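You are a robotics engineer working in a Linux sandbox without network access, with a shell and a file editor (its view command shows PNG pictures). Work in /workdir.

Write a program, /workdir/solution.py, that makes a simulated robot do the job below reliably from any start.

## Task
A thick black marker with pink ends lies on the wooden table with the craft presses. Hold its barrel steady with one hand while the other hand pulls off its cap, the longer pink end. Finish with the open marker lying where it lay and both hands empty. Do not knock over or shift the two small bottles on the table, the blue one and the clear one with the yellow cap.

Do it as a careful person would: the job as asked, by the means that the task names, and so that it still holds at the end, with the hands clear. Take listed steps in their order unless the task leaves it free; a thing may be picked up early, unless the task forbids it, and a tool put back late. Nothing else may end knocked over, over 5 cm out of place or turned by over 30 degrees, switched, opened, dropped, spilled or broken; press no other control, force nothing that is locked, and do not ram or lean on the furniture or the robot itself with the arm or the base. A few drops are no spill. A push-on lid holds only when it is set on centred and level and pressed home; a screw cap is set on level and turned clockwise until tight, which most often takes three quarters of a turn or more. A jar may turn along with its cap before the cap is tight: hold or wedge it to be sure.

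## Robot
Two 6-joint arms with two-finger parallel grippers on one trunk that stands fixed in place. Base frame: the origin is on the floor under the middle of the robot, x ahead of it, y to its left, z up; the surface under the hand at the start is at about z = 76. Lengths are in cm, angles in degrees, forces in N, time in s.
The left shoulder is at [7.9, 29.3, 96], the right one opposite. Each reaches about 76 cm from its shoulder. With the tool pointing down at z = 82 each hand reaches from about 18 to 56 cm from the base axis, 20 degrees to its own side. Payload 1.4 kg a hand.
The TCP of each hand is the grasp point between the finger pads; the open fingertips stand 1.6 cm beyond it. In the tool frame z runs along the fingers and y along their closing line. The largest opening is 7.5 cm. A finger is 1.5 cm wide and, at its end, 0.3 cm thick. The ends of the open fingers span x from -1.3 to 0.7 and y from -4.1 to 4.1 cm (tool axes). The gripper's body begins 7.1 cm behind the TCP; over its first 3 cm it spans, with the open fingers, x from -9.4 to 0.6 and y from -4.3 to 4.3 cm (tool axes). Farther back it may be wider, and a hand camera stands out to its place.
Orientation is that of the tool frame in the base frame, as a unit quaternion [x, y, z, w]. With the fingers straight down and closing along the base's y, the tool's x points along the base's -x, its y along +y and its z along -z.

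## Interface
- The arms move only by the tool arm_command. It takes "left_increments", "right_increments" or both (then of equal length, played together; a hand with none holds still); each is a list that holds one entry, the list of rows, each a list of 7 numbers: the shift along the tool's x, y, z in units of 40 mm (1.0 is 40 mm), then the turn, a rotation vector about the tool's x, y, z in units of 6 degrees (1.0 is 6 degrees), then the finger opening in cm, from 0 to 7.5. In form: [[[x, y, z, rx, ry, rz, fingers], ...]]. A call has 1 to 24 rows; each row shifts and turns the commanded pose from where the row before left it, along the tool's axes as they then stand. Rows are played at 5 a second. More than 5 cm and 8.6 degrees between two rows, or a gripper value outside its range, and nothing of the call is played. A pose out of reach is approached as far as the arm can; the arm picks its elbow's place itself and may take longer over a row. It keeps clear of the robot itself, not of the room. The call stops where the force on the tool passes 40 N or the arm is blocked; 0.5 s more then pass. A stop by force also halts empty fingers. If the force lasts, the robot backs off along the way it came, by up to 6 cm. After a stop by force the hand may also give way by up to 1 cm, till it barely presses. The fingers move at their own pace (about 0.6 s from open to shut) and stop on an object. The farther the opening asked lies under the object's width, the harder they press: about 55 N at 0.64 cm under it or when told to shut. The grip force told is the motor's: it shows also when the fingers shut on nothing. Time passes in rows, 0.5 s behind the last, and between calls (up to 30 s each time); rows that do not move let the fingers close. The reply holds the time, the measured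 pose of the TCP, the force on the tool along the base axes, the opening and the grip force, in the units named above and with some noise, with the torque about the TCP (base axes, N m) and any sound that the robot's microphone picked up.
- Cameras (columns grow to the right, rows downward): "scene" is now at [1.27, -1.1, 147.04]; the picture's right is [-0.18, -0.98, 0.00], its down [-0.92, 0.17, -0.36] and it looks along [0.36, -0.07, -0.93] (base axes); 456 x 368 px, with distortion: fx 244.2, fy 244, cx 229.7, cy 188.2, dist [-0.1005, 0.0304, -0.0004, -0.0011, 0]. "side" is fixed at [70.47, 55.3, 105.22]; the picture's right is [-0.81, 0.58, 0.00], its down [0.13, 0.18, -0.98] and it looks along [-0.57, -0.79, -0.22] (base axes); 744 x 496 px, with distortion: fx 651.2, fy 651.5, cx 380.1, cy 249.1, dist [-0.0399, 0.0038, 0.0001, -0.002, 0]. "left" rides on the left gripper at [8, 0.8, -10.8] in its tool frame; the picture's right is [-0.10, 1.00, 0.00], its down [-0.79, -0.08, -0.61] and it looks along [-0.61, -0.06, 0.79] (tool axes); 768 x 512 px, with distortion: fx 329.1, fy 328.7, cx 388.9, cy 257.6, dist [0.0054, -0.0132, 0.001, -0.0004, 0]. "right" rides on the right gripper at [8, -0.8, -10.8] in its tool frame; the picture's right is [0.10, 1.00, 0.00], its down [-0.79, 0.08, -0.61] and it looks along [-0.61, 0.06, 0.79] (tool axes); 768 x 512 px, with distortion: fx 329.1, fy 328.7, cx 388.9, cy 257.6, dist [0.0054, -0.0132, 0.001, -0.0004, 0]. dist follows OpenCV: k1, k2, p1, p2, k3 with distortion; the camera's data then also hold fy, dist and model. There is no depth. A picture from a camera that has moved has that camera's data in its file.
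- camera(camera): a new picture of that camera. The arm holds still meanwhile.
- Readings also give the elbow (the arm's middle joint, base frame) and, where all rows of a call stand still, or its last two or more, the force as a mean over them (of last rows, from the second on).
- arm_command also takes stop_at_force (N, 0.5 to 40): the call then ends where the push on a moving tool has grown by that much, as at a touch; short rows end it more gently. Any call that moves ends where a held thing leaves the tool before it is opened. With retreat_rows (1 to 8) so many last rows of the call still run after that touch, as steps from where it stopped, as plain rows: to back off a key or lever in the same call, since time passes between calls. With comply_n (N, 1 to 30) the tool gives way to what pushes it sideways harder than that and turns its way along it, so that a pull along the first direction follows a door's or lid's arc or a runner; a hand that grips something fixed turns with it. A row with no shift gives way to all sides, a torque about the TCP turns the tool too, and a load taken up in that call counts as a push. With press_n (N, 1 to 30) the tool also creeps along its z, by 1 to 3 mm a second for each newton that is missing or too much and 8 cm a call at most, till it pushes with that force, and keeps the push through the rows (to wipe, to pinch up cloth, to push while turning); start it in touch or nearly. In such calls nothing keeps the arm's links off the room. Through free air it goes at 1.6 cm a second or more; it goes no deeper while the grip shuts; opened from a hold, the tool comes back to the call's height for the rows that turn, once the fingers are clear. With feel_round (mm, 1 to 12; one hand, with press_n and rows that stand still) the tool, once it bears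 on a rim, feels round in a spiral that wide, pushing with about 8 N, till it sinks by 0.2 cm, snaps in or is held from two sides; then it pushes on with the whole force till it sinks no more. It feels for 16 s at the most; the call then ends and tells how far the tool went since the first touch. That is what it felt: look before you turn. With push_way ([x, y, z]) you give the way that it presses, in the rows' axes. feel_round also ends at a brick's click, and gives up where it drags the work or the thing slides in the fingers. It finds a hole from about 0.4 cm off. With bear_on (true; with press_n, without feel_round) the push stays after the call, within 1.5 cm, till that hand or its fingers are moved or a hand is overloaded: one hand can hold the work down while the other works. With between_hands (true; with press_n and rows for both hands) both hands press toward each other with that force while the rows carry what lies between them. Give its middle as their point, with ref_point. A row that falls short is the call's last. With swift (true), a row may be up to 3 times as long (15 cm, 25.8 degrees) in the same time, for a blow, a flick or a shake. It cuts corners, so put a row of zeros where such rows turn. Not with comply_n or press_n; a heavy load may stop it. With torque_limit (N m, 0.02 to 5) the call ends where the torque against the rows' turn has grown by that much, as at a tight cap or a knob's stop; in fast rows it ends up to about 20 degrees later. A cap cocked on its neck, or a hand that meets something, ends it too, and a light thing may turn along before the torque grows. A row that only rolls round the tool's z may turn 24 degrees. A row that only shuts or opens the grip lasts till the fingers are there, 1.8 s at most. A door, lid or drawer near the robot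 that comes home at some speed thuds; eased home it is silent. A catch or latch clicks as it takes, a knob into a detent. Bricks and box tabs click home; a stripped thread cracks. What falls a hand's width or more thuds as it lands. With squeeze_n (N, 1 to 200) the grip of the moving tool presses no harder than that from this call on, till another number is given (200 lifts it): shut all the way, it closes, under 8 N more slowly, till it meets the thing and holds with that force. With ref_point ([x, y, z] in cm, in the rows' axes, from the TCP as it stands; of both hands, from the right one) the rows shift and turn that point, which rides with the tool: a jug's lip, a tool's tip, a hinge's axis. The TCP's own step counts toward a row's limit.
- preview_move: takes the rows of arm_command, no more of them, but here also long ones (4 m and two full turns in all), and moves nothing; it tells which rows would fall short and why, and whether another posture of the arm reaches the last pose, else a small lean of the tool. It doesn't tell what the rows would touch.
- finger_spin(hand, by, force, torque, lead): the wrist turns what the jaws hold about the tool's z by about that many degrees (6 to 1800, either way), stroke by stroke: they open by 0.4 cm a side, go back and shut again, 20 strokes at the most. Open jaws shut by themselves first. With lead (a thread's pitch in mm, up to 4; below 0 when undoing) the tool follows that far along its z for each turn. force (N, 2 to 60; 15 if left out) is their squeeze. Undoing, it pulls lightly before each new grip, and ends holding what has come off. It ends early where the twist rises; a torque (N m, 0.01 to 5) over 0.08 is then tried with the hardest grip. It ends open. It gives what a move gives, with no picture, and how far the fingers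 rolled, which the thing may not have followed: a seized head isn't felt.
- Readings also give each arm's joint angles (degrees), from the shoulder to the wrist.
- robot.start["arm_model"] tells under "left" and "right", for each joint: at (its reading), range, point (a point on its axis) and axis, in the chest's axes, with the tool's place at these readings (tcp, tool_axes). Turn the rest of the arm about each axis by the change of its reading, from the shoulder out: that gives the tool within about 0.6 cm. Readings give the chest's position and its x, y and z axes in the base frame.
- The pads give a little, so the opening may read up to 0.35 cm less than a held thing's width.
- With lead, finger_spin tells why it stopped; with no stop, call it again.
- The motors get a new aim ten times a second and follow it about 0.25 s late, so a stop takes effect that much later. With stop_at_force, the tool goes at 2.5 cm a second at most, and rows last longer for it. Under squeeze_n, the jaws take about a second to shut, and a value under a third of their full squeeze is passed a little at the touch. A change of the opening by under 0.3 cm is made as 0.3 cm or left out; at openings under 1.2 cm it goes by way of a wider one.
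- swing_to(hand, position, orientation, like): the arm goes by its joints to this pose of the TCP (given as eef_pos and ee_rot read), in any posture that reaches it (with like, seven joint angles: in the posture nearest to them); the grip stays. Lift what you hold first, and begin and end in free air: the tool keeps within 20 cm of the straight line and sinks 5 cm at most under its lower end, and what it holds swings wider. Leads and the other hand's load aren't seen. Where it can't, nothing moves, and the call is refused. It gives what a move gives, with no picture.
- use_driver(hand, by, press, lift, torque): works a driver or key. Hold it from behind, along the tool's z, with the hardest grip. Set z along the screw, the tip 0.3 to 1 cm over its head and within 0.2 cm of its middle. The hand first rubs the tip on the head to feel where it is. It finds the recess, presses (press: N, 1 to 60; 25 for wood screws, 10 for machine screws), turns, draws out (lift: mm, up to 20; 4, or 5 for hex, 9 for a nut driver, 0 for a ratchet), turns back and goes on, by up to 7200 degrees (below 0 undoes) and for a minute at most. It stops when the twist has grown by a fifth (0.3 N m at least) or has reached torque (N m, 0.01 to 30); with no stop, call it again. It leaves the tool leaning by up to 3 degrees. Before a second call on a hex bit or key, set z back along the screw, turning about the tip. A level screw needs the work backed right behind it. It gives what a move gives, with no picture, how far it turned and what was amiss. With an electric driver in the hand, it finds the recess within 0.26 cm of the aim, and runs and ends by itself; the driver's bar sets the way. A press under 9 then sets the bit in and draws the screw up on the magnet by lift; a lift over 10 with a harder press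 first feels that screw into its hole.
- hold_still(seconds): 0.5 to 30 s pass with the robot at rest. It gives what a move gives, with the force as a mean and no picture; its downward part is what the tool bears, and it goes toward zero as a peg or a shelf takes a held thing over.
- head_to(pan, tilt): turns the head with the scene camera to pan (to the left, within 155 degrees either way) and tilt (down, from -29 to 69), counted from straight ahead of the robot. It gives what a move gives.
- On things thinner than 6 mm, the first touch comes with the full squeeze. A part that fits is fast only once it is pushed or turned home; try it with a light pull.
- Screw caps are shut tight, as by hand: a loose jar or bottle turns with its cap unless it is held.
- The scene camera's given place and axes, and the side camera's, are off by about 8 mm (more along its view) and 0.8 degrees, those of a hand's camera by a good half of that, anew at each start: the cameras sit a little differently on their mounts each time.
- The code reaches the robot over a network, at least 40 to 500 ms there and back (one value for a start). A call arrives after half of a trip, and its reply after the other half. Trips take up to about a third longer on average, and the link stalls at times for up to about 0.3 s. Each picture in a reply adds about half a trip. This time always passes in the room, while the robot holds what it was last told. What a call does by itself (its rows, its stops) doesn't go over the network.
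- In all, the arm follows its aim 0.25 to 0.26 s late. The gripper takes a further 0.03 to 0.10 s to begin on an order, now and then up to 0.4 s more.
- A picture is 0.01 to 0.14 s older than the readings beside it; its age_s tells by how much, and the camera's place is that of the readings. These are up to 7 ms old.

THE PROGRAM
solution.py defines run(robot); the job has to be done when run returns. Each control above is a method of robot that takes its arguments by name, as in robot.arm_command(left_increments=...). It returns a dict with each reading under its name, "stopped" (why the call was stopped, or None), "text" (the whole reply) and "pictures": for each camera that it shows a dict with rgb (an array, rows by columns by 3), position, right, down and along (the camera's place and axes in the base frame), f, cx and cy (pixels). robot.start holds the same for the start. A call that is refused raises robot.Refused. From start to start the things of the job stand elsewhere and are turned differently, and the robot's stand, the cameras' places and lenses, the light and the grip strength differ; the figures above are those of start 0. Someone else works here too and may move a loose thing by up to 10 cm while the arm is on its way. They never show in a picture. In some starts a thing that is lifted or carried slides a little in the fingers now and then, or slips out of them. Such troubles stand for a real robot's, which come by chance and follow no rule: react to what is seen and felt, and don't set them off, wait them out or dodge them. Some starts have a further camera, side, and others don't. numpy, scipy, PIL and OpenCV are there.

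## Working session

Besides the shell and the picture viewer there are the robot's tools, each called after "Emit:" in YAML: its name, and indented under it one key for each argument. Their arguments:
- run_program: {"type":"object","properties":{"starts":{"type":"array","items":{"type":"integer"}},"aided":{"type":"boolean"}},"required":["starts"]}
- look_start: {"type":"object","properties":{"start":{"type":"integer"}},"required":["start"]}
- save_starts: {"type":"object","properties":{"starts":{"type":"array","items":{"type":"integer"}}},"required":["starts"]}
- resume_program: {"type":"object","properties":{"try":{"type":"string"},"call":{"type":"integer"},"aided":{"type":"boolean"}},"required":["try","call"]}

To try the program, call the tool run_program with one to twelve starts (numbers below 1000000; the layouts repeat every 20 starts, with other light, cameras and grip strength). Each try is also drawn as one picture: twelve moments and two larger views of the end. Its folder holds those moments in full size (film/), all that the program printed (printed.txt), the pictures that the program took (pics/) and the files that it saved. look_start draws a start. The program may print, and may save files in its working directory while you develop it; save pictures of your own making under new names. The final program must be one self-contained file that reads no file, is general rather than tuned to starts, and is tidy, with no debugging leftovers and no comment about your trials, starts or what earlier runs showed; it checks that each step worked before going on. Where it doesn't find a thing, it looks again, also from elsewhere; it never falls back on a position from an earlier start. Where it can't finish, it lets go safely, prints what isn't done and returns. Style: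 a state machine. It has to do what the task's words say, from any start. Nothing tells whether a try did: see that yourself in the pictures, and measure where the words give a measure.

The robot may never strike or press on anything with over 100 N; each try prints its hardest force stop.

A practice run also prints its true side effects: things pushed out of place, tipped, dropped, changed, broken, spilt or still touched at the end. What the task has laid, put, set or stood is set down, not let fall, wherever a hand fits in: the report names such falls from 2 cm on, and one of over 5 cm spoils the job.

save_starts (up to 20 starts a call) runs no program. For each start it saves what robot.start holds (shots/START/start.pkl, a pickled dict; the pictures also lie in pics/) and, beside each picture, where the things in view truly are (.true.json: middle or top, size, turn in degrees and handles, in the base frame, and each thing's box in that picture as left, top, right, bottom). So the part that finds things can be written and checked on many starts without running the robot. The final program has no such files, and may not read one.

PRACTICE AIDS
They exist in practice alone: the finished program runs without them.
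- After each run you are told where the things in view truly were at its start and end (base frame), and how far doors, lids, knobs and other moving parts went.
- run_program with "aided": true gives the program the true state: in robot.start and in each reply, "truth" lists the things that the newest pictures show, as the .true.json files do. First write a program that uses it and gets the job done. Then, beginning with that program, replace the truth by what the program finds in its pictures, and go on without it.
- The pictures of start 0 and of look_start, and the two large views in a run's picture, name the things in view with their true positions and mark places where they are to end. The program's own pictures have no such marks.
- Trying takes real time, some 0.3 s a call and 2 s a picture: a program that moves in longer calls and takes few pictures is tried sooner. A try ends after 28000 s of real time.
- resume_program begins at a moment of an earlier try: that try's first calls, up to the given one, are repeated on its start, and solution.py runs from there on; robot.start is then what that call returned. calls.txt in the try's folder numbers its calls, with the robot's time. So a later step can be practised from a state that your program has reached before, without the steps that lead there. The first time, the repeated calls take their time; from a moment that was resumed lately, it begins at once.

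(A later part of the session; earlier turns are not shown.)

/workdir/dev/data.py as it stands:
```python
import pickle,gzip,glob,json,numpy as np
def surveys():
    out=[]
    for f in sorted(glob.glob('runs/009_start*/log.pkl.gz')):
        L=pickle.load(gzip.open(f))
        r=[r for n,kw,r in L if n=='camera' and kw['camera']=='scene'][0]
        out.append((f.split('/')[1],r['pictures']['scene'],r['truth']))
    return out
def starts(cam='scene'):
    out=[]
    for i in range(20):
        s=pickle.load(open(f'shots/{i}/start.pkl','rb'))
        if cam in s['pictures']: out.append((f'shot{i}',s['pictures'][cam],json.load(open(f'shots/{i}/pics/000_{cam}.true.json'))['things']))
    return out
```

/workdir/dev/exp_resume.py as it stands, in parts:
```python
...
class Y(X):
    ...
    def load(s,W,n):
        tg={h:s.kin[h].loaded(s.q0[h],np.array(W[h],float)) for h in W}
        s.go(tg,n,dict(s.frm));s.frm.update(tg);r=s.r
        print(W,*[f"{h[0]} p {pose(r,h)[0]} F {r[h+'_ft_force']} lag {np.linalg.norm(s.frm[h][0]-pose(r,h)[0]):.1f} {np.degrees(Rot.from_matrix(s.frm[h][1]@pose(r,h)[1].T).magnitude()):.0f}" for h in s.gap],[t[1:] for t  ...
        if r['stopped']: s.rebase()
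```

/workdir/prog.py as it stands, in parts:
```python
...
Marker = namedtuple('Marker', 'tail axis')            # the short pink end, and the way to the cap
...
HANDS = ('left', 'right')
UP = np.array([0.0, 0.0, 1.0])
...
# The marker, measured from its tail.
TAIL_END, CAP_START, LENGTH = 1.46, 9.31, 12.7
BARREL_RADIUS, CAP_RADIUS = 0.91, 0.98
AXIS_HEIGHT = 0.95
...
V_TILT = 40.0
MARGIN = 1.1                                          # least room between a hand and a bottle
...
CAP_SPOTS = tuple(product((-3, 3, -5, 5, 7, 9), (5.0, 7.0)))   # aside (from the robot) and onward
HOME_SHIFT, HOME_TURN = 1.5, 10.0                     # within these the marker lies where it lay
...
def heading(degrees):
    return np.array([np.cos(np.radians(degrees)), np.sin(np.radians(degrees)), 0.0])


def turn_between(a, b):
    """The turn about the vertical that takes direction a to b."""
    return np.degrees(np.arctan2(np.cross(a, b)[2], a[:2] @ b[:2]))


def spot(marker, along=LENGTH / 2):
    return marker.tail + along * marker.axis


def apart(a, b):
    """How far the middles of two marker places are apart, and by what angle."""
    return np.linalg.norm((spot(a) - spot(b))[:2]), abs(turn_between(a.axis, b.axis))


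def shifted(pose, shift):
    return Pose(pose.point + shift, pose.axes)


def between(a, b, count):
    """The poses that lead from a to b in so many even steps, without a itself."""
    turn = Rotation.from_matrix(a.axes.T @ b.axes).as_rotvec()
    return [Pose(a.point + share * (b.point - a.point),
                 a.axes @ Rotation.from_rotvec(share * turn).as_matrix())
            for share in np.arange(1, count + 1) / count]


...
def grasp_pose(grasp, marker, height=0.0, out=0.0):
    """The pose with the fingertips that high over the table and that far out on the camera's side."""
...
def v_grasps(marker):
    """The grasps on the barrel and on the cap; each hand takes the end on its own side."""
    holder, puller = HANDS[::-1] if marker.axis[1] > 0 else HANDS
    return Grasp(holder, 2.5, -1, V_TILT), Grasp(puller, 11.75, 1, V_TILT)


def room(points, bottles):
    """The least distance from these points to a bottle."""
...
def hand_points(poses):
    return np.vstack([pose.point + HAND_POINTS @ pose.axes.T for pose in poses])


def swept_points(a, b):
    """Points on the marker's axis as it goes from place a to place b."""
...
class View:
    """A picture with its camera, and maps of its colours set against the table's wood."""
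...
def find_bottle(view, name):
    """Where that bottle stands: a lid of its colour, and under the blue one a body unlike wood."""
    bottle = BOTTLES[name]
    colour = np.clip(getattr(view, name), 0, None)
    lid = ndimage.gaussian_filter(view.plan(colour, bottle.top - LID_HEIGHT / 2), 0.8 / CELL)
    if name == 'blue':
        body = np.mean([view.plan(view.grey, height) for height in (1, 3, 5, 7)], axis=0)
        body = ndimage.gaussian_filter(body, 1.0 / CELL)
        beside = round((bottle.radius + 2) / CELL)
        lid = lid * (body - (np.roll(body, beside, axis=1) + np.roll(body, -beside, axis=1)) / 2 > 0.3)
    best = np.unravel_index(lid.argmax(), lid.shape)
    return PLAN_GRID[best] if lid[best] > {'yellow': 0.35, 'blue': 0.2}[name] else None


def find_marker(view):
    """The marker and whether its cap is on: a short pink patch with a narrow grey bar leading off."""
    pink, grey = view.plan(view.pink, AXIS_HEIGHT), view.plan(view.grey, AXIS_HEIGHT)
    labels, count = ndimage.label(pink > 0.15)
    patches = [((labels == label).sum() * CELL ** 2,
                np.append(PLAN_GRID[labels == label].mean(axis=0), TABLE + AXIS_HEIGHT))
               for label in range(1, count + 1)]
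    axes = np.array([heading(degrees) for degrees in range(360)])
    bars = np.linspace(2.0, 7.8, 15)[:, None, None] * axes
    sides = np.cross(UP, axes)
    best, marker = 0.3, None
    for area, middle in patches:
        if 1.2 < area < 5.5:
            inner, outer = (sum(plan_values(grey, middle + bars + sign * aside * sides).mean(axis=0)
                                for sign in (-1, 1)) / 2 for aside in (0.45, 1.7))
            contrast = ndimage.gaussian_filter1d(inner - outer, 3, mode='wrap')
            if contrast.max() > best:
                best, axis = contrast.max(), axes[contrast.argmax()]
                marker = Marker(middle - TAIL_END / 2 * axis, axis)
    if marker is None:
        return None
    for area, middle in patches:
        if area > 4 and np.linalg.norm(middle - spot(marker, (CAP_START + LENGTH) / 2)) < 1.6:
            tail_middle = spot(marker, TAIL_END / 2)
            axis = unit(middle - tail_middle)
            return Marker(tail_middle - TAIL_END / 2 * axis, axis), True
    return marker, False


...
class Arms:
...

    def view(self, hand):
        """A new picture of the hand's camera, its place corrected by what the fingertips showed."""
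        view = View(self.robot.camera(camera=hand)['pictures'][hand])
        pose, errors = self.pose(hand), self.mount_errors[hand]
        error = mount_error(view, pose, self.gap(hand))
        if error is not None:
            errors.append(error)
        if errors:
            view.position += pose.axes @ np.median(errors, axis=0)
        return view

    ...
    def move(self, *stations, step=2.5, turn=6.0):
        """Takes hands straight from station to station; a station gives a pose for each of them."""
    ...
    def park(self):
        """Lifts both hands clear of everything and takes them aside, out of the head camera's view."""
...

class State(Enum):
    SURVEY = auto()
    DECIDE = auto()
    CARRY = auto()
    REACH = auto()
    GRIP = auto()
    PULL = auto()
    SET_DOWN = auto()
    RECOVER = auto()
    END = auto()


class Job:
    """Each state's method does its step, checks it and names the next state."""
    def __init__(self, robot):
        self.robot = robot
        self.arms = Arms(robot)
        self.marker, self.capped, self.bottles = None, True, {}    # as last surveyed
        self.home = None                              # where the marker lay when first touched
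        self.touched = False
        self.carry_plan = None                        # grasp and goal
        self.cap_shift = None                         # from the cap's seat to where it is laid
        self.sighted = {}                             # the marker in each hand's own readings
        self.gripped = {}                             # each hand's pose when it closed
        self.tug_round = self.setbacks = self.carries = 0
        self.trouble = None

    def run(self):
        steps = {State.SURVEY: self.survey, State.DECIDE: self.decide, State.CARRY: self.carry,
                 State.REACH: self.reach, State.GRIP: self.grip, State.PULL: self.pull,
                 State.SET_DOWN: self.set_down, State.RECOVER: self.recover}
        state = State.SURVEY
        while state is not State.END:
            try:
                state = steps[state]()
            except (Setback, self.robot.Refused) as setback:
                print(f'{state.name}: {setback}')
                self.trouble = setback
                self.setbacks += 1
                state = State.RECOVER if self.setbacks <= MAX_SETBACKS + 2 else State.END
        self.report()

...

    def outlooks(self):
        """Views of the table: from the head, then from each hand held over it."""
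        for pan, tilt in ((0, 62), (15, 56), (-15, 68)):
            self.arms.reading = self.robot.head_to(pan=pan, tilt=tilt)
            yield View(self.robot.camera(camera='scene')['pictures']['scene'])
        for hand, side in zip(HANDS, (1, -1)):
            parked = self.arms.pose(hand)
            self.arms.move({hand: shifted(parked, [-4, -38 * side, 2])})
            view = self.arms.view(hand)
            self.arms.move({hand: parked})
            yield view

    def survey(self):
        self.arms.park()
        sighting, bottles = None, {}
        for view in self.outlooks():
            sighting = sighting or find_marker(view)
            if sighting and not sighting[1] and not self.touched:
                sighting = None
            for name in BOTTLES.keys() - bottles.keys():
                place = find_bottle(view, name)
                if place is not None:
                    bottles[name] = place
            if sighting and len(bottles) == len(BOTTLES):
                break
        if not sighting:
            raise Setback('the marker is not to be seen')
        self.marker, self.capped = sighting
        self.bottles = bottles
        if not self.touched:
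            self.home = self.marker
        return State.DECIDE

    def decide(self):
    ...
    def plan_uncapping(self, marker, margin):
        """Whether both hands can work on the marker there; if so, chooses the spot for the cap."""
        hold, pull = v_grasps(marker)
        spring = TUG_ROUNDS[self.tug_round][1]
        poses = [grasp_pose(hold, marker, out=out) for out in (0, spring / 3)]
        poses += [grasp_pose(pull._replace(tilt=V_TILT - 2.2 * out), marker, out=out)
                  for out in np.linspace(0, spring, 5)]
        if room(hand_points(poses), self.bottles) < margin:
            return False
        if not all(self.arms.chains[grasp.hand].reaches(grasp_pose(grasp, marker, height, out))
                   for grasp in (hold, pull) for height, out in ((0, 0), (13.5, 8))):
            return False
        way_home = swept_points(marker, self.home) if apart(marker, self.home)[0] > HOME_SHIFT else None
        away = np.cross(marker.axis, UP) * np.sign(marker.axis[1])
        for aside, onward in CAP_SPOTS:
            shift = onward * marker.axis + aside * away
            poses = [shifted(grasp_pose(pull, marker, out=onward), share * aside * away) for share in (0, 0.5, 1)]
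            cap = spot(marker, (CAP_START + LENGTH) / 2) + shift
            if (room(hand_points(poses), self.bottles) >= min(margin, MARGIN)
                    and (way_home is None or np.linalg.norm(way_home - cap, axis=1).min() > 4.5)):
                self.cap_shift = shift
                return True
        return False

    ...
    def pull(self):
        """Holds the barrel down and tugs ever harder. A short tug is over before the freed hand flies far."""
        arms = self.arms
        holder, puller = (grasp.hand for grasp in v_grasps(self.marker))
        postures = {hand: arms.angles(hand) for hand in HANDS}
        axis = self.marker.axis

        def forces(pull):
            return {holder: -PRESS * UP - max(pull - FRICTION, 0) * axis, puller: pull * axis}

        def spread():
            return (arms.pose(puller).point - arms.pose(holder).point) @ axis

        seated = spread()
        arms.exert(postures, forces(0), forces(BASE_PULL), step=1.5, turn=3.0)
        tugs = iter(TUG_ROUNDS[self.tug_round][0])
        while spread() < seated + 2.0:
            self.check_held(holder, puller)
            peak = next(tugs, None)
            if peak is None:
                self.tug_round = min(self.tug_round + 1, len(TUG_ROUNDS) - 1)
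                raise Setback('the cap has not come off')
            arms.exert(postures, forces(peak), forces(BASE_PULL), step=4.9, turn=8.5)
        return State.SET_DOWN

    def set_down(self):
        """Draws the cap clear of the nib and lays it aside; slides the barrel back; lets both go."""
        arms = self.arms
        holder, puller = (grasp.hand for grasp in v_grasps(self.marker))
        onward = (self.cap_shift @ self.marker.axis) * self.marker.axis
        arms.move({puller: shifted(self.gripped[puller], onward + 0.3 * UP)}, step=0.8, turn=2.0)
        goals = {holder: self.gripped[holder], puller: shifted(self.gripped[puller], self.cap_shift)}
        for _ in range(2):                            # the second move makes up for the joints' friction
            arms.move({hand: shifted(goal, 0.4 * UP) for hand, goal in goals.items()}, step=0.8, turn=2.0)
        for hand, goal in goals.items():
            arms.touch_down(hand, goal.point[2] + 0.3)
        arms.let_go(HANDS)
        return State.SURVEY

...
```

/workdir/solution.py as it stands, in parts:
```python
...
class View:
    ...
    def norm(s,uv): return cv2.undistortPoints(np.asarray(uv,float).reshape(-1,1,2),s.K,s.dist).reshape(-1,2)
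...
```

```bash
cd /workdir; python3 - <<'EOF'
s=open('prog.py').read()
def rep(a,b):
    global s
    assert s.count(a)==1,(a,s.count(a)); s=s.replace(a,b)
rep("/ 2 > 0.3)","/ 2 > 0.4)")
rep("{'yellow': 0.35, 'blue': 0.2}","{'yellow': 0.38, 'blue': 0.2}")
rep("best, marker = 0.3, None","best, marker = 0.42, None")
rep("        if 1.2 < area < 5.5:","        if 1.2 < area < 5.5 and abs(middle[1]) < 35:")
rep('''    def view(self, hand):
        """A new picture of the hand's camera, its place corrected by what the fingertips showed."""
        view = View(self.robot.camera(camera=hand)['pictures'][hand])''','''    def view(self, hand):
        """A new picture of the hand's camera, its place corrected by what the fingertips showed."""
        view = View(self.robot.camera(camera=hand)['pictures'][hand])''')
rep("class State(Enum):\n","class State(Enum):\n    CALIBRATE = auto()\n")
rep('''        steps = {State.SURVEY: self.survey, State.DECIDE: self.decide, State.CARRY: self.carry,
                 State.REACH: self.reach, State.GRIP: self.grip, State.PULL: self.pull,
                 State.SET_DOWN: self.set_down, State.RECOVER: self.recover}
        state = State.SURVEY''','''        steps = {State.CALIBRATE: self.calibrate, State.SURVEY: self.survey, State.DECIDE: self.decide,
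                 State.CARRY: self.carry, State.REACH: self.reach, State.GRIP: self.grip,
                 State.PULL: self.pull, State.SET_DOWN: self.set_down, State.RECOVER: self.recover}
        state = State.CALIBRATE''')
rep('''    def outlooks(self):''','''    def calibrate(self):
        """Lets each hand's camera see its fingertips against the table, from two places."""
        for hand in HANDS:
            self.arms.view(hand)
        self.arms.park()
        for hand in HANDS:
            self.arms.view(hand)
        return State.SURVEY

    def outlooks(self):''')
rep("        self.touched = False\n","        self.touched = self.pulled = False\n")
rep("not sighting[1] and not self.touched:","not sighting[1] and not self.pulled:")
rep("        seated = spread()\n","        seated, self.pulled = spread(), True\n")
open('prog.py','w').write(s)
EOF
cat > dev/u4.py <<'EOF'
import sys,time;sys.path[:0]=['dev','.']
from prog import *
import prog
from data import *
np.set_printoptions(precision=1,suppress=True,linewidth=200)
class R: pass
def setup(i):
    r=R();r.start=pickle.load(open(f'shots/{i}/start.pkl','rb'));T={}
    for c in('scene','side','left','right'):
        try: T.update({t['name']:np.array(t['centre']) for t in json.load(open(f'shots/{i}/pics/000_{c}.true.json'))['things']})
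        except FileNotFoundError: pass
    j=Job(r);j.bottles={'yellow':T['sample bottle'][:2],'blue':T['ink refill bottle'][:2]}
    return j,T['art marker']
def vroom(j,m):
    hold,pull=v_grasps(m);sp=6
    return (room(hand_points([grasp_pose(hold,m,out=o) for o in(0,2)]),j.bottles),room(hand_points([grasp_pose(pull._replace(tilt=V_TILT-2.2*o),m,out=o) for o in np.linspace(0,sp,5)]),j.bottles))
def trial(j,c,yaw=0):
    a=heading(90+yaw);j.marker=j.home=Marker(np.r_[c[:2],76.95]-6*a,a);t=time.process_time()
    try:
        s=j.decide();txt=s.name+(f' {j.carry_plan[0]} to {spot(j.carry_plan[1],6)[:2]}' if s is State.CARRY else '')+f' cap {j.cap_shift[:2]}'
    except Setback as e: txt='FAIL '+str(e)
    return f'{c[:2]} {yaw:.0f} room {np.array(vroom(j,j.marker))} {txt} {time.process_time()-t:.1f}s'
if __name__=='__main__':
    for i in range(20):
        j,c=setup(i);print(i,j.bottles['blue'],trial(j,c))
    rng=np.random.default_rng(0)
    for k in range(40):
        i=rng.integers(20);j,c=setup(i);d=heading(rng.uniform(0,360))*rng.uniform(3,10)
        print(i,j.bottles['blue'],trial(j,c+d,rng.uniform(-30,30)*(k%2)))
EOF
python3 dev/u4.py
```

```text
0 [ 31.5 -39.9] [33.   1.1] 0 room [16.1  1.8] CARRY Grasp(hand='right', along=5.0, side=-1, tilt=0.0) to [32.  -0.3] cap [-3.  7.] 0.2s
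1 [ 36.2 -21.5] [33.   1.1] 0 room [0.  1.8] CARRY Grasp(hand='right', along=5.0, side=-1, tilt=0.0) to [29.   3.7] cap [-3.  7.] 0.3s
2 [ 36.4 -26.4] [33.   1.1] 0 room [2.7 1.8] CARRY Grasp(hand='right', along=5.0, side=-1, tilt=0.0) to [31.   0.7] cap [-3.  7.] 0.4s
3 [ 45.7 -41.4] [38.   1.1] 0 room [16.1  1.8] CARRY Grasp(hand='right', along=5.0, side=-1, tilt=0.0) to [37.  -0.3] cap [-3.  7.] 0.3s
4 [ 33.3 -25. ] [33.   1.1] 0 room [1.2 1.8] CARRY Grasp(hand='right', along=5.0, side=-1, tilt=0.0) to [30.   2.7] cap [-3.  7.] 0.3s
5 [ 42.7 -32. ] [38.  -3.9] 0 room [3.7 1.8] CARRY Grasp(hand='right', along=5.0, side=-1, tilt=0.0) to [37.  -5.3] cap [-3.  7.] 0.2s
6 [ 39.9 -16.3] [33.   1.1] 0 room [1.9 1.8] CARRY Grasp(hand='right', along=5.0, side=-1, tilt=0.0) to [31.   0.7] cap [-3.  7.] 0.2s
7 [ 31.9 -31.7] [33.   1.1] 0 room [7.9 1.8] CARRY Grasp(hand='right', along=5.0, side=-1, tilt=0.0) to [32.  -0.3] cap [-3.  7.] 0.2s
8 [ 43.  -33.9] [33.   1.1] 0 room [12.3  1.8] CARRY Grasp(hand='right', along=5.0, side=-1, tilt=0.0) to [32.  -0.3] cap [-3.  7.] 0.1s
9 [ 37.6 -42.6] [33.   1.1] 0 room [16.1  1.8] CARRY Grasp(hand='right', along=5.0, side=-1, tilt=0.0) to [32.  -0.3] cap [-3.  7.] 0.2s
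10 [ 30.7 -25.2] [38.   1.1] 0 room [3.8 1.8] CARRY Grasp(hand='right', along=5.0, side=-1, tilt=0.0) to [35.   2.7] cap [-3.  7.] 0.2s
11 [ 31.5 -37. ] [33.   1.1] 0 room [13.2  1.8] CARRY Grasp(hand='right', along=5.0, side=-1, tilt=0.0) to [32.  -0.3] cap [-3.  7.] 0.2s
12 [ 36.7 -19.1] [33.   6.1] 0 room [0.6 1.8] CARRY Grasp(hand='right', along=5.0, side=-1, tilt=0.0) to [30.   6.7] cap [-3.  7.] 0.1s
13 [ 44.6 -30.2] [38.  -3.9] 0 room [3.3 1.8] CARRY Grasp(hand='right', along=5.0, side=-1, tilt=0.0) to [37.  -5.3] cap [-3.  7.] 0.2s
14 [ 36.9 -39.2] [33.   1.1] 0 room [15.5  1.8] CARRY Grasp(hand='right', along=5.0, side=-1, tilt=0.0) to [32.  -0.3] cap [-3.  7.] 0.2s
15 [ 46.9 -21.5] [38.   1.1] 0 room [3.9 1.8] CARRY Grasp(hand='right', along=5.0, side=-1, tilt=0.0) to [37.  -0.3] cap [-3.  7.] 0.2s
16 [ 39.2 -27.9] [33.   1.1] 0 room [5.2 1.8] CARRY Grasp(hand='right', along=5.0, side=-1, tilt=0.0) to [32.  -0.3] cap [-3.  7.] 0.2s
17 [ 44.3 -24.2] [33.   1.1] 0 room [6.8 1.8] CARRY Grasp(hand='right', along=5.0, side=-1, tilt=0.0) to [32.  -0.3] cap [-3.  7.] 0.2s
18 [ 40.3 -18.5] [33.   6.1] 0 room [2.8 1.8] CARRY Grasp(hand='right', along=5.0, side=-1, tilt=0.0) to [32.   4.7] cap [-3.  7.] 0.2s
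19 [ 44.8 -36.1] [38.   1.1] 0 room [13.   1.8] CARRY Grasp(hand='right', along=5.0, side=-1, tilt=0.0) to [37.  -0.3] cap [-3.  7.] 0.2s
17 [ 44.3 -24.2] [32.6  4.4] -0 room [8.7 0. ] CARRY Grasp(hand='right', along=5.0, side=-1, tilt=0.0) to [30.   2.7] cap [-3.  7.] 0.1s
12 [ 36.7 -19.1] [36.6 -2.6] 6 room [0.  1.4] CARRY Grasp(hand='right', along=6.5, side=-1, tilt=0.0) to [29.  -2.3] cap [-3.  7.] 0.3s
19 [ 44.8 -36.1] [28.8 -1.5] 0 room [15.8 10. ] REACH cap [-3.  5.] 0.0s
14 [ 36.9 -39.2] [42.   1.3] -28 room [13.9  4.7] CARRY Grasp(hand='right', along=5.0, side=-1, tilt=0.0) to [32.  -0.3] cap [-3.  7.] 0.4s
15 [ 46.9 -21.5] [42.1  9.2] 0 room [6.2 0. ] CARRY Grasp(hand='left', along=3.5, side=1, tilt=0.0) to [34.   9.7] cap [-3.  7.] 0.2s
14 [ 36.9 -39.2] [31.2  6.8] -28 room [12.6  0. ] CARRY Grasp(hand='right', along=5.0, side=-1, tilt=0.0) to [29.   6.7] cap [-3.  7.] 0.1s
0 [ 31.5 -39.9] [29.4 -5.5] 0 room [9.5 5.4] REACH cap [-3.  5.] 0.0s
2 [ 36.4 -26.4] [25.6  7.8] 29 room [11.1 11. ] REACH cap [-5.   2.9] 0.0s
7 [ 31.9 -31.7] [28.4 -5.2] -0 room [1.7 6.3] REACH cap [-3.  5.] 0.1s
13 [ 44.6 -30.2] [43.3  2.1] 2 room [7.5 0. ] CARRY Grasp(hand='left', along=5.0, side=1, tilt=0.0) to [34.   1.7] cap [-3.  7.] 0.2s
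7 [ 31.9 -31.7] [23.8  1.9] 0 room [10.1  8.8] REACH cap [-3.  5.] 0.0s
6 [ 39.9 -16.3] [28.6  6.6] -11 room [10.3  1. ] CARRY Grasp(hand='right', along=5.0, side=-1, tilt=0.0) to [29.   6.7] cap [-3.  5.] 0.1s
14 [ 36.9 -39.2] [30.  6.] 0 room [12.   2.3] REACH cap [-3.  5.] 0.0s
11 [ 31.5 -37. ] [34.1  8.4] -25 room [10.  0.] CARRY Grasp(hand='left', along=5.0, side=1, tilt=0.0) to [29.   8.7] cap [-3.  7.] 0.2s
7 [ 31.9 -31.7] [34.1 -3.4] 0 room [3.4 0.7] CARRY Grasp(hand='right', along=5.0, side=-1, tilt=0.0) to [32.  -3.3] cap [-3.  7.] 0.1s
16 [ 39.2 -27.9] [38.  3.] -21 room [9. 0.] CARRY Grasp(hand='right', along=5.0, side=-1, tilt=0.0) to [32.  -0.3] cap [-3.  7.] 0.3s
17 [ 44.3 -24.2] [34.3 -3.3] -0 room [4.9 0.4] CARRY Grasp(hand='right', along=5.0, side=-1, tilt=0.0) to [32.  -3.3] cap [-3.  7.] 0.1s
9 [ 37.6 -42.6] [29.4  3.6] -25 room [16.1  0. ] CARRY Grasp(hand='right', along=5.0, side=-1, tilt=0.0) to [29.   3.7] cap [-3.  5.] 0.1s
12 [ 36.7 -19.1] [30.7 13.4] -0 room [8.3 1.6] REACH cap [-3.  5.] 0.0s
11 [ 31.5 -37. ] [38.2 -0.9] -24 room [12.2  3. ] REACH cap [4.8 3.4] 0.0s
10 [ 30.7 -25.2] [43.5 -1.6] 0 room [7.8 0. ] CARRY Grasp(hand='right', along=5.0, side=-1, tilt=0.0) to [35.   2.7] cap [-3.  7.] 0.3s
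12 [ 36.7 -19.1] [27.   6.1] 7 room [3.1 7.7] REACH cap [-3.6  4.6] 0.0s
6 [ 39.9 -16.3] [38.9 -0.9] 0 room [0. 0.] CARRY Grasp(hand='left', along=6.5, side=1, tilt=0.0) to [31.  -0.3] cap [-3.  7.] 0.3s
19 [ 44.8 -36.1] [31.3  1.2] 17 room [14.8 10.9] REACH cap [-4.3  3.9] 0.1s
1 [ 36.2 -21.5] [32.2 -6.8] 0 room [0.  2.6] CARRY Grasp(hand='right', along=8.0, side=-1, tilt=0.0) to [28.  -4.3] cap [-3.  7.] 0.3s
8 [ 43.  -33.9] [39.1  6.5] 26 room [9.7 0. ] CARRY Grasp(hand='left', along=5.0, side=1, tilt=0.0) to [32.  -0.3] cap [-3.  7.] 0.6s
13 [ 44.6 -30.2] [47.  -3.1] 0 room [2.3 0. ] CARRY Grasp(hand='right', along=5.0, side=-1, tilt=0.0) to [37.  -5.3] cap [-3.  7.] 0.3s
19 [ 44.8 -36.1] [41.9  0. ] 28 room [13.8  4.7] CARRY Grasp(hand='right', along=5.0, side=-1, tilt=0.0) to [37.  -0.3] cap [-3.  7.] 0.3s
7 [ 31.9 -31.7] [35.8 -4.6] -0 room [2.5 0. ] CARRY Grasp(hand='right', along=5.0, side=-1, tilt=0.0) to [32.  -3.3] cap [-3.  7.] 0.3s
17 [ 44.3 -24.2] [36.  -7.9] -14 room [5.  0.4] CARRY Grasp(hand='right', along=5.0, side=-1, tilt=0.0) to [ 34.  -10.4] cap [-5.  5.] 0.2s
8 [ 43.  -33.9] [24.1  4.4] -0 room [15.9  8.2] REACH cap [-3.  5.] 0.1s
10 [ 30.7 -25.2] [37.2 -6.2] -28 room [0.  2.2] CARRY Grasp(hand='right', along=5.0, side=-1, tilt=0.0) to [ 41.  -11.4] cap [5. 5.] 0.4s
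18 [ 40.3 -18.5] [41.3  6.9] 0 room [0.6 0. ] CARRY Grasp(hand='right', along=5.0, side=-1, tilt=0.0) to [32.   4.7] cap [-3.  7.] 0.5s
14 [ 36.9 -39.2] [36.1 -0.4] 20 room [15.2  3.8] REACH cap [-4.6  3.6] 0.1s
12 [ 36.7 -19.1] [29.6 11.1] 0 room [6.6 2.6] REACH cap [-3.  5.] 0.1s
1 [ 36.2 -21.5] [28.6 -0.7] -15 room [7.4 0.3] CARRY Grasp(hand='right', along=5.0, side=-1, tilt=0.0) to [28.  -0.3] cap [-3.  5.] 0.2s
4 [ 33.3 -25. ] [33.6  4.9] -0 room [5. 0.] CARRY Grasp(hand='right', along=5.0, side=-1, tilt=0.0) to [30.   2.7] cap [-3.  7.] 0.3s
17 [ 44.3 -24.2] [27.1 -2.4] 19 room [ 5.4 11.8] REACH cap [-4.4  3.8] 0.1s
1 [ 36.2 -21.5] [31.6  6.8] 0 room [3.9 0.7] CARRY Grasp(hand='left', along=5.0, side=1, tilt=0.0) to [29.   6.7] cap [-3.  7.] 0.2s
11 [ 31.5 -37. ] [26.2 -5.8] -8 room [8.1 5. ] REACH cap [-2.3  5.4] 0.0s
```

```bash
cd /workdir; python3 - <<'EOF'
s=open('prog.py').read()
def rep(a,b):
    global s
    assert s.count(a)==1,(a,s.count(a)); s=s.replace(a,b)
rep('''        way_home = swept_points(marker, self.home) if apart(marker, self.home)[0] > HOME_SHIFT else None
        away = np.cross(marker.axis, UP) * np.sign(marker.axis[1])
        for aside, onward in CAP_SPOTS:
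            shift = onward * marker.axis + aside * away
            poses = [shifted(grasp_pose(pull, marker, out=onward), share * aside * away) for share in (0, 0.5, 1)]
            cap = spot(marker, (CAP_START + LENGTH) / 2) + shift
            if (room(hand_points(poses), self.bottles) >= min(margin, MARGIN)
                    and (way_home is None or np.linalg.norm(way_home - cap, axis=1).min() > 4.5)):
''','''        way_home = swept_points(marker, self.home)
        drawn = grasp_pose(pull, marker, out=NIB_CLEAR)
        away = np.cross(marker.axis, UP) * np.sign(marker.axis[1])
        for aside, onward in CAP_SPOTS:
            shift = onward * marker.axis + aside * away
            poses = [drawn] + between(drawn, shifted(grasp_pose(pull, marker), shift), 4)
            if (room(hand_points(poses), self.bottles) >= 0.7 * margin
                    and np.linalg.norm(way_home - spot(marker, CAP_MIDDLE) - shift, axis=1).min() > 4):
''')
rep('''        onward = (self.cap_shift @ self.marker.axis) * self.marker.axis
        arms.move({puller: shifted(self.gripped[puller], onward + 0.3 * UP)}, step=0.8, turn=2.0)
''','''        drawn = shifted(self.gripped[puller], NIB_CLEAR * self.marker.axis + 0.3 * UP)
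        arms.move({puller: drawn}, step=0.8, turn=2.0)
''')
s=s.replace("(CAP_START + LENGTH) / 2","CAP_MIDDLE")
rep("TAIL_END, CAP_START, LENGTH = 1.46, 9.31, 12.7\n","TAIL_END, CAP_START, CAP_MIDDLE, LENGTH = 1.46, 9.31, 11.0, 12.7\nNIB_CLEAR = 3.8                                       # drawn this far, the cap is past the nib\n")
open('prog.py','w').write(s)
EOF
python3 dev/u4.py | head -20 | cut -c1-150
cat > dev/hook.py <<'EOF'


# ======== development hook
import sys,gzip,pickle,time
np.set_printoptions(precision=2,suppress=True,linewidth=220)
def _tr(r):
    T={t['name']:t for t in r.get('truth',[])}
    return ' '.join(f"{k[:4] if k!='marker cap' else 'cap'}{T[k]['centre']}/{T[k]['yaw']:.0f}/{T[k]['tilt']}" for k in('art marker','marker cap') if k in T)
class _Rec:
    def __init__(s,robot): s.robot=robot;s.start=robot.start;s.Refused=robot.Refused;s.log=[('start',{},robot.start)];s.f=open('dev.txt','w');s.n=0
    def say(s,*a): print(*a,file=s.f,flush=True)
    def __getattr__(s,name):
        def f(**kw):
            r=getattr(s.robot,name)(**kw);s.log.append((name,kw,r));s.n+=1
            if name=='arm_command':
                hs=[h for h in HANDS if h+'_increments' in kw]
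                s.say(f"  {s.n} t{r['clock']} n{len(kw[hs[0]+'_increments'][0])}",*[f"{h[0].upper() if h in hs else h[0]}{r[h+'_eef_pos']} F{r[h+'_ft_force']} g{r[h+'_finger_gap']}" for h in HANDS if h in hs or r[h+'_finger_gap']<2.5],r['stopped'] or '',*[l for l in r['text'].split('\n') if 'heard' in l],_tr(r))
            else: s.say(f'  {s.n}',name,kw,_tr(r))
            return r
        return f
def run(robot):
    rec=_Rec(robot);job=Job(rec);trail=[]
    def wrap(name):
        fn=getattr(job,name)
        def g(*a):
            if name=='sight':
                m=a[1];rec.say('  sight',a[0],m and (spot(m,6),'yaw %.1f pitch %.1f'%(turn_between(heading(90),m.axis),57.3*m.axis[2]),'d %.2f %.1f'%apart(m,job.sighted[a[0]])));return fn(*a)
            rec.say(name.upper());trail.append(name[:4])
            try: r=fn(*a)
            except Exception as e: rec.say('  !!',repr(e));raise
            if name=='survey': rec.say('  marker',spot(job.marker,6),'yaw %.1f'%turn_between(heading(90),job.marker.axis),job.capped,job.bottles,'off home %.2f %.1f'%apart(job.marker,job.home))
            if name=='decide': rec.say('  ',r,job.carry_plan and (job.carry_plan[0],spot(job.carry_plan[1],6)),job.cap_shift)
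            return r
        setattr(job,name,g)
    for n in 'calibrate survey decide carry reach grip pull set_down recover sight'.split(): wrap(n)
    if '_tweak' in globals(): _tweak(job,rec)
    try: job.run()
    finally:
        rec.say('mount',{h:np.array(v) .tolist() and np.median(v,0) for h,v in job.arms.mount_errors.items()},'TRAIL',*trail)
        pickle.dump(rec.log,gzip.open('log.pkl.gz','wb',1))
EOF
cat prog.py dev/hook.py > solution.py; df -h /workdir | tail -1; du -sh runs
```

```text
0 [ 31.5 -39.9] [33.   1.1] 0 room [16.1  1.8] REACH cap [-3.  5.] 0.0s
1 [ 36.2 -21.5] [33.   1.1] 0 room [0.  1.8] CARRY Grasp(hand='right', along=5.0, side=-1, tilt=0.0) to [29.   3.7] cap [-3.  5.] 0.2s
2 [ 36.4 -26.4] [33.   1.1] 0 room [2.7 1.8] REACH cap [-3.  5.] 0.0s
3 [ 45.7 -41.4] [38.   1.1] 0 room [16.1  1.8] REACH cap [-3.  5.] 0.0s
4 [ 33.3 -25. ] [33.   1.1] 0 room [1.2 1.8] REACH cap [-3.  5.] 0.0s
5 [ 42.7 -32. ] [38.  -3.9] 0 room [3.7 1.8] REACH cap [-3.  5.] 0.0s
6 [ 39.9 -16.3] [33.   1.1] 0 room [1.9 1.8] REACH cap [-3.  5.] 0.0s
7 [ 31.9 -31.7] [33.   1.1] 0 room [7.9 1.8] REACH cap [-3.  5.] 0.0s
8 [ 43.  -33.9] [33.   1.1] 0 room [12.3  1.8] REACH cap [-3.  5.] 0.0s
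9 [ 37.6 -42.6] [33.   1.1] 0 room [16.1  1.8] REACH cap [-3.  5.] 0.0s
10 [ 30.7 -25.2] [38.   1.1] 0 room [3.8 1.8] REACH cap [-3.  5.] 0.0s
11 [ 31.5 -37. ] [33.   1.1] 0 room [13.2  1.8] REACH cap [-3.  5.] 0.0s
12 [ 36.7 -19.1] [33.   6.1] 0 room [0.6 1.8] CARRY Grasp(hand='right', along=5.0, side=-1, tilt=0.0) to [30.   6.7] cap [-3.  5.] 0.1s
13 [ 44.6 -30.2] [38.  -3.9] 0 room [3.3 1.8] REACH cap [-3.  5.] 0.0s
14 [ 36.9 -39.2] [33.   1.1] 0 room [15.5  1.8] REACH cap [-3.  5.] 0.0s
15 [ 46.9 -21.5] [38.   1.1] 0 room [3.9 1.8] REACH cap [-3.  5.] 0.0s
16 [ 39.2 -27.9] [33.   1.1] 0 room [5.2 1.8] REACH cap [-3.  5.] 0.0s
17 [ 44.3 -24.2] [33.   1.1] 0 room [6.8 1.8] REACH cap [-3.  5.] 0.0s
18 [ 40.3 -18.5] [33.   6.1] 0 room [2.8 1.8] REACH cap [-3.  5.] 0.0s
19 [ 44.8 -36.1] [38.   1.1] 0 room [13.   1.8] REACH cap [-3.  5.] 0.0s
/dev/vda        252G  1.8G   80G   3% /
315M	runs
```

Emit:
run_program:
  starts: [0,1]
  aided: true

```text
start 0: the program ran to its end; ended at 59 s after 40 calls; force stops 0; side effects: none; picture: runs/010_start0/film.png
truly, at the start (base frame, cm): art marker middle [33.0, 1.1, 77.0], turned 180.0 degrees; ink refill bottle middle [31.5, -39.9, 82.4], turned 53.0 degrees; sample bottle middle [39.0, 20.0, 80.1], turned 180.0 degrees; lid middle [39.0, 20.0, 83.8], turned 180.0 degrees; marker cap middle [33.0, 6.2, 77.0], turned 180.0 degrees; gift tag middle [52.0, 21.0, 76.0], turned -94.0 degrees; stamp card middle [52.0, 33.0, 76.0], turned -89.0 degrees; mushroom postcard middle [55.0, 7.5, 76.0], turned -180.0 degrees; lid middle [31.5, -39.9, 88.3], turned 53.0 degrees; gift tag middle [63.0, 21.0, 76.0], turned -85.0 degrees; carded strawberry bag middle [55.0, -19.5, 76.2], turned -91.0 degrees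; cat postcard middle [55.0, -5.0, 76.0], turned 179.0 degrees; stamp card middle [63.0, 33.0, 76.0], turned -93.0 degrees; red ink pad middle [51.0, 48.0, 76.7], turned -90.0 degrees; carded bear bag middle [55.0, -32.0, 76.2], turned -92.0 degrees; thank you stamp middle [62.0, 48.0, 79.7], turned -90.0 degrees
truly, at the end (base frame, cm): art marker middle [32.0, 1.2, 76.9], turned -180.0 degrees; ink refill bottle middle [31.5, -39.9, 82.4], turned 53.0 degrees; sample bottle middle [39.0, 20.0, 80.1], turned 180.0 degrees; lid middle [31.5, -39.9, 88.3], turned 53.0 degrees; heart badge middle [50.5, -46.5, 76.3], turned 161.0 degrees; red ink pad middle [51.0, 48.0, 76.7], turned -90.0 degrees; mushroom badge middle [50.5, -55.0, 76.3], turned 151.0 degrees; lid middle [39.0, 20.0, 83.8], turned 180.0 degrees; stamp card middle [52.0, 33.0, 76.0], turned -89.0 degrees; finished work tray middle [35.0, -77.0, 77.7], turned -90.0 degrees; cloud sticker pack middle [31.0, 76.6, 76.9], turned -90.0 degrees; fish badge middle [59.0, -46.5, 76.3], turned 155.0 degrees; cat badge middle [59.0, -55.0, 76.3], turned -166.0 degrees; pencil middle [58.0, 59.0, 76.3], turned 178.0 degrees; thank you stamp middle [62.0, 48.0, 79.7], turned -90.0 degrees; pencil middle [58.0, 62.6, 76.3], turned -178.0 degrees
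Done: the cap is off and the open marker lies where it lay.

start 1: the program ran to its end; ended at 122 s after 79 calls; force stops 0; side effects: none; picture: runs/010_start1/film.png
truly, at the start (base frame, cm): art marker middle [33.0, 1.1, 77.0], turned 180.0 degrees; ink refill bottle middle [36.2, -21.5, 82.4], turned 93.0 degrees; sample bottle middle [39.0, 20.0, 80.1], turned 180.0 degrees; lid middle [36.2, -21.5, 88.3], turned 93.0 degrees; lid middle [39.0, 20.0, 83.8], turned 180.0 degrees; marker cap middle [33.0, 6.2, 77.0], turned 180.0 degrees; cat postcard middle [55.0, -5.0, 76.0], turned 179.0 degrees; carded strawberry bag middle [55.0, -19.5, 76.2], turned -91.0 degrees; gift tag middle [52.0, 21.0, 76.0], turned -94.0 degrees; mushroom postcard middle [55.0, 7.5, 76.0], turned -180.0 degrees; carded bear bag middle [55.0, -32.0, 76.2], turned -92.0 degrees; stamp card middle [52.0, 33.0, 76.0], turned -89.0 degrees; gift tag middle [63.0, 21.0, 76.0], turned -85.0 degrees; heart badge middle [50.5, -46.5, 76.3], turned 161.0 degrees; stamp card middle [63.0, 33.0, 76.0], turned -93.0 degrees
truly, at the end (base frame, cm): art marker middle [33.0, 1.1, 76.9], turned 178.0 degrees; ink refill bottle middle [36.2, -21.5, 82.4], turned 93.0 degrees; sample bottle middle [39.0, 20.0, 80.1], turned 180.0 degrees; red ink pad middle [51.0, 48.0, 76.7], turned -90.0 degrees; heart badge middle [50.5, -46.5, 76.3], turned 161.0 degrees; mushroom badge middle [50.5, -55.0, 76.3], turned 151.0 degrees; lid middle [36.2, -21.5, 88.3], turned 93.0 degrees; lid middle [39.0, 20.0, 83.8], turned 180.0 degrees; stamp card middle [52.0, 33.0, 76.0], turned -89.0 degrees; finished work tray middle [35.0, -77.0, 77.7], turned -90.0 degrees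; cloud sticker pack middle [31.0, 76.6, 76.9], turned -90.0 degrees; fish badge middle [59.0, -46.5, 76.3], turned 155.0 degrees; cat badge middle [59.0, -55.0, 76.3], turned -166.0 degrees; pencil middle [58.0, 59.0, 76.3], turned 178.0 degrees; thank you stamp middle [62.0, 48.0, 79.7], turned -90.0 degrees; pencil middle [58.0, 62.6, 76.3], turned -178.0 degrees
Done: the cap is off and the open marker lies where it lay.
```

```bash
cd /workdir; cut -c1-230 runs/010_start0/dev.txt
```

```text
CALIBRATE
  1 camera {'camera': 'left'} art [33.0, 1.1, 77.0]/180/90 cap[33.0, 6.2, 77.0]/180/90
  2 camera {'camera': 'right'} art [33.0, 1.1, 77.0]/180/90 cap[33.0, 6.2, 77.0]/180/90
  3 t1.8 n2 L[34.71, 18.69, 96.05] F[-2.5, 0.8, -2.4] g7.5 R[30.5, -13.54, 101.35] F[0.3, 0.0, 0.2] g7.5  art [33.0, 1.1, 77.0]/180/90 cap[33.0, 6.2, 77.0]/180/90
  4 t5.0 n13 L[31.94, 50.08, 96.95] F[-5.3, -4.1, -1.9] g7.5 R[31.69, -49.88, 96.94] F[-5.4, 4.7, -1.9] g7.5  art [33.0, 1.1, 77.0]/180/90
  5 camera {'camera': 'left'} art [33.0, 1.1, 77.0]/180/90
  6 camera {'camera': 'right'} art [33.0, 1.1, 77.0]/180/90
SURVEY
  7 t6.6 n1 L[32.05, 50.0, 96.67] F[-6.0, -4.2, -3.0] g7.5 R[31.99, -49.84, 96.55] F[-6.0, 4.2, -2.9] g7.5  art [33.0, 1.1, 77.0]/180/90
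  8 head_to {'pan': 0, 'tilt': 62} art [33.0, 1.1, 77.0]/180/90
  9 camera {'camera': 'scene'} art [33.0, 1.1, 77.0]/180/90
  marker [33.02  1.57 76.95] yaw 0.1 True {'blue': array([ 31.6, -40.4]), 'yellow': array([39.2, 21.2])} off home 0.00 0.0
DECIDE
   State.REACH None [-3.01  5.    0.  ]
REACH
  10 t13.2 n20 L[33.36, 15.32, 91.7] F[2.4, 1.9, 1.3] g7.5 R[33.36, -10.27, 91.17] F[0.3, 0.0, 2.0] g7.5  art [33.0, 1.1, 77.0]/180/90 cap[33.0, 6.2, 77.0]/180/90
  11 camera {'camera': 'right'} art [33.0, 1.1, 77.0]/180/90 cap[33.0, 6.2, 77.0]/180/90
  sight right (array([32.62,  1.04, 76.78]), 'yaw -0.6 pitch 0.3', 'd 0.66 0.7')
  12 camera {'camera': 'left'} art [33.0, 1.1, 77.0]/180/90 cap[33.0, 6.2, 77.0]/180/90
  sight left (array([32.91,  0.33, 77.99]), 'yaw 0.5 pitch -1.1', 'd 1.25 0.4')
  13 t16.9 n11 L[32.7, 6.87, 85.22] F[0.4, 0.4, 3.6] g4.2 R[32.74, -3.09, 84.06] F[0.6, -1.4, 2.2] g4.2  art [33.0, 1.1, 77.0]/180/90 cap[33.0, 6.2, 77.0]/180/90
  14 camera {'camera': 'right'} art [33.0, 1.1, 77.0]/180/90 cap[33.0, 6.2, 77.0]/180/90
  sight right (array([32.82,  0.64, 76.79]), 'yaw -0.5 pitch -0.3', 'd 0.44 0.1')
  15 camera {'camera': 'left'} art [33.0, 1.1, 77.0]/180/90 cap[33.0, 6.2, 77.0]/180/90
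  sight left (array([32.61,  0.71, 77.98]), 'yaw 0.3 pitch -1.2', 'd 0.48 0.2')
  16 t19.7 n7 L[32.6, 6.64, 81.43] F[0.9, 1.5, 1.6] g4.2 R[32.72, -2.9, 80.51] F[-0.3, -1.8, 3.3] g4.2  art [33.0, 1.1, 77.0]/180/90 cap[33.0, 6.2, 77.0]/180/90
  17 camera {'camera': 'right'} art [33.0, 1.1, 77.0]/180/90 cap[33.0, 6.2, 77.0]/180/90
  sight right (array([32.92,  0.64, 76.77]), 'yaw -0.7 pitch -0.0', 'd 0.10 0.2')
  18 camera {'camera': 'left'} art [33.0, 1.1, 77.0]/180/90 cap[33.0, 6.2, 77.0]/180/90
  sight left (array([32.65,  0.92, 77.93]), 'yaw 0.3 pitch -1.4', 'd 0.22 0.0')
  19 t22.1 n4 L[32.51, 6.62, 79.71] F[-0.2, 1.6, 3.2] g4.2 R[32.82, -2.82, 78.64] F[0.9, -0.3, 1.5] g4.2  art [33.0, 1.1, 77.0]/180/90 cap[33.0, 6.2, 77.0]/180/90
  20 t22.9 n1 L[32.37, 6.93, 79.33] F[-3.0, 1.0, 1.2] g4.2 R[32.86, -2.94, 78.55] F[-0.2, -1.0, 1.2] g4.2  art [33.0, 1.1, 77.0]/180/90 cap[33.0, 6.2, 77.0]/180/90
GRIP
  21 t25.4 n12 R[32.88, -2.92, 77.51] F[1.6, 1.6, 0.1] g4.2 stopped in row 9 (right hand): the force on the tool changed by as much as was asked; the commanded pose now lies on the row's line, as far along as the tool got art [33.
  22 t26.9 n3 R[32.46, -2.99, 77.45] F[0.7, 1.1, -0.4] g1.87  art [32.3, 1.2, 77.0]/-180/90 cap[32.3, 6.3, 77.1]/-180/90
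  23 t28.6 n11 L[32.46, 6.81, 78.88] F[1.5, -0.4, -1.3] g4.2 r[32.41, -2.98, 77.44] F[-0.4, 0.9, 0.6] g1.87 stopped in row 5 (left hand): the force on the tool changed by as much as was asked; the commanded pose now lies on the ro
  24 t30.5 n9 L[32.39, 6.91, 78.56] F[-2.7, 0.0, -0.4] g4.2 r[32.38, -2.98, 77.43] F[-0.6, 0.5, 1.0] g1.87 stopped in row 6 (left hand): the force on the tool changed by as much as was asked; the commanded pose now lies on the row
  25 t32.0 n3 L[32.19, 6.98, 78.54] F[-1.6, -1.0, 0.1] g1.97 r[32.38, -2.97, 77.44] F[0.5, 0.8, -0.3] g1.87  art [32.4, 1.2, 77.0]/180/90 cap[32.4, 6.3, 77.1]/180/90
PULL
  26 t34.6 n10 L[32.12, 7.36, 78.39] F[0.9, -7.6, -0.2] g1.97 R[32.31, -3.27, 77.18] F[-0.1, 2.1, 13.3] g1.87  art [32.3, 1.2, 77.0]/180/90 cap[32.4, 6.3, 77.1]/180/89
  27 t35.7 n2 L[32.1, 7.64, 78.41] F[-2.2, -8.4, -0.7] g1.97 R[32.33, -3.04, 77.14] F[-0.6, 3.4, 15.9] g1.87  art [32.3, 1.5, 77.1]/180/89 cap[32.3, 6.6, 77.1]/180/89
  28 t37.2 n4 L[32.05, 7.62, 78.39] F[0.7, -6.1, 0.1] g1.97 R[32.3, -3.0, 77.14] F[-1.6, -0.4, 13.5] g1.87  art [32.3, 1.5, 77.0]/180/89 cap[32.3, 6.6, 77.1]/180/89
  29 t38.7 n4 L[32.2, 9.55, 78.28] F[2.7, 0.2, 3.7] g1.97 R[32.3, -3.05, 77.14] F[-2.6, 1.5, 10.6] g1.87  heard: pop art [32.3, 1.5, 77.0]/180/90 cap[32.5, 8.9, 77.0]/-177/88
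SET_DOWN
  30 t40.6 n6 L[32.35, 10.81, 78.89] F[4.6, -1.4, -2.3] g1.97 r[32.3, -3.08, 77.16] F[-2.4, 2.1, 12.8] g1.87  art [32.3, 1.5, 77.0]/180/90 cap[32.5, 10.0, 77.6]/179/92
  31 t43.3 n10 L[29.16, 12.1, 78.81] F[3.1, -0.1, -1.8] g1.97 R[32.16, -3.05, 77.53] F[2.9, 3.5, -0.9] g1.87  art [32.0, 1.1, 77.1]/-180/90 cap[29.3, 11.3, 77.5]/180/92
  32 t44.2 n1 L[29.17, 11.96, 78.97] F[2.1, 0.1, -2.6] g1.97 R[32.33, -3.05, 77.75] F[0.2, 0.2, -2.9] g1.87  art [32.2, 1.1, 77.3]/-180/90 cap[29.4, 11.3, 77.7]/180/93
  33 t45.7 n7 l[29.17, 11.99, 78.94] F[1.2, 0.6, 0.0] g1.97 R[32.43, -2.91, 77.79] F[-0.6, 0.0, 0.9] g1.87 stopped in row 4 (right hand): the force on the tool changed by as much as was asked; the commanded pose now lies on the ro
  34 t47.1 n7 L[29.14, 11.98, 78.8] F[0.3, 0.1, -1.9] g1.97 r[32.42, -2.89, 77.79] F[-0.5, 0.1, -0.3] g1.87 stopped in row 4 (left hand): the force on the tool changed by as much as was asked; the commanded pose now lies on the ro
  35 t48.6 n3 L[29.13, 12.0, 78.8] F[0.1, 0.3, -1.4] g2.56 R[32.41, -2.88, 77.79] F[0.0, 0.1, -0.2] g2.56  art [32.0, 1.2, 76.9]/-180/90 cap[29.7, 10.9, 77.0]/-178/90
  36 t50.1 n3 L[29.13, 12.01, 78.8] F[0.3, -0.5, -0.7] g4.18 R[32.4, -2.88, 77.79] F[0.4, -0.3, 0.1] g4.16  art [32.0, 1.2, 76.9]/-180/90 cap[30.2, 10.9, 77.0]/-179/90
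SURVEY
  37 t53.4 n13 L[29.1, 11.88, 96.2] F[3.1, 0.0, -1.3] g4.18 R[32.26, -3.08, 95.93] F[0.2, -0.3, -1.9] g4.16  art [32.0, 1.2, 76.9]/-180/90 cap[30.2, 10.9, 77.0]/-179/90
  38 t57.5 n17 L[32.02, 49.79, 97.1] F[-3.4, -3.0, -3.7] g7.48 R[32.18, -49.62, 96.89] F[-3.9, 2.6, -1.7] g7.46  art [32.0, 1.2, 76.9]/-180/90
  39 head_to {'pan': 0, 'tilt': 62} art [32.0, 1.2, 76.9]/-180/90
  40 camera {'camera': 'scene'} art [32.0, 1.2, 76.9]/-180/90
  marker [31.94  1.68 76.95] yaw 1.0 False {'blue': array([ 31.6, -40.2]), 'yellow': array([39.2, 21.2])} off home 1.09 0.9
DECIDE
   State.END None [-3.01  5.    0.  ]
mount {'left': array([ 0.22, -0.41, -0.15]), 'right': array([ 0.38, -0.04, -0.21])} TRAIL cali surv deci reac grip pull set_ surv deci
```

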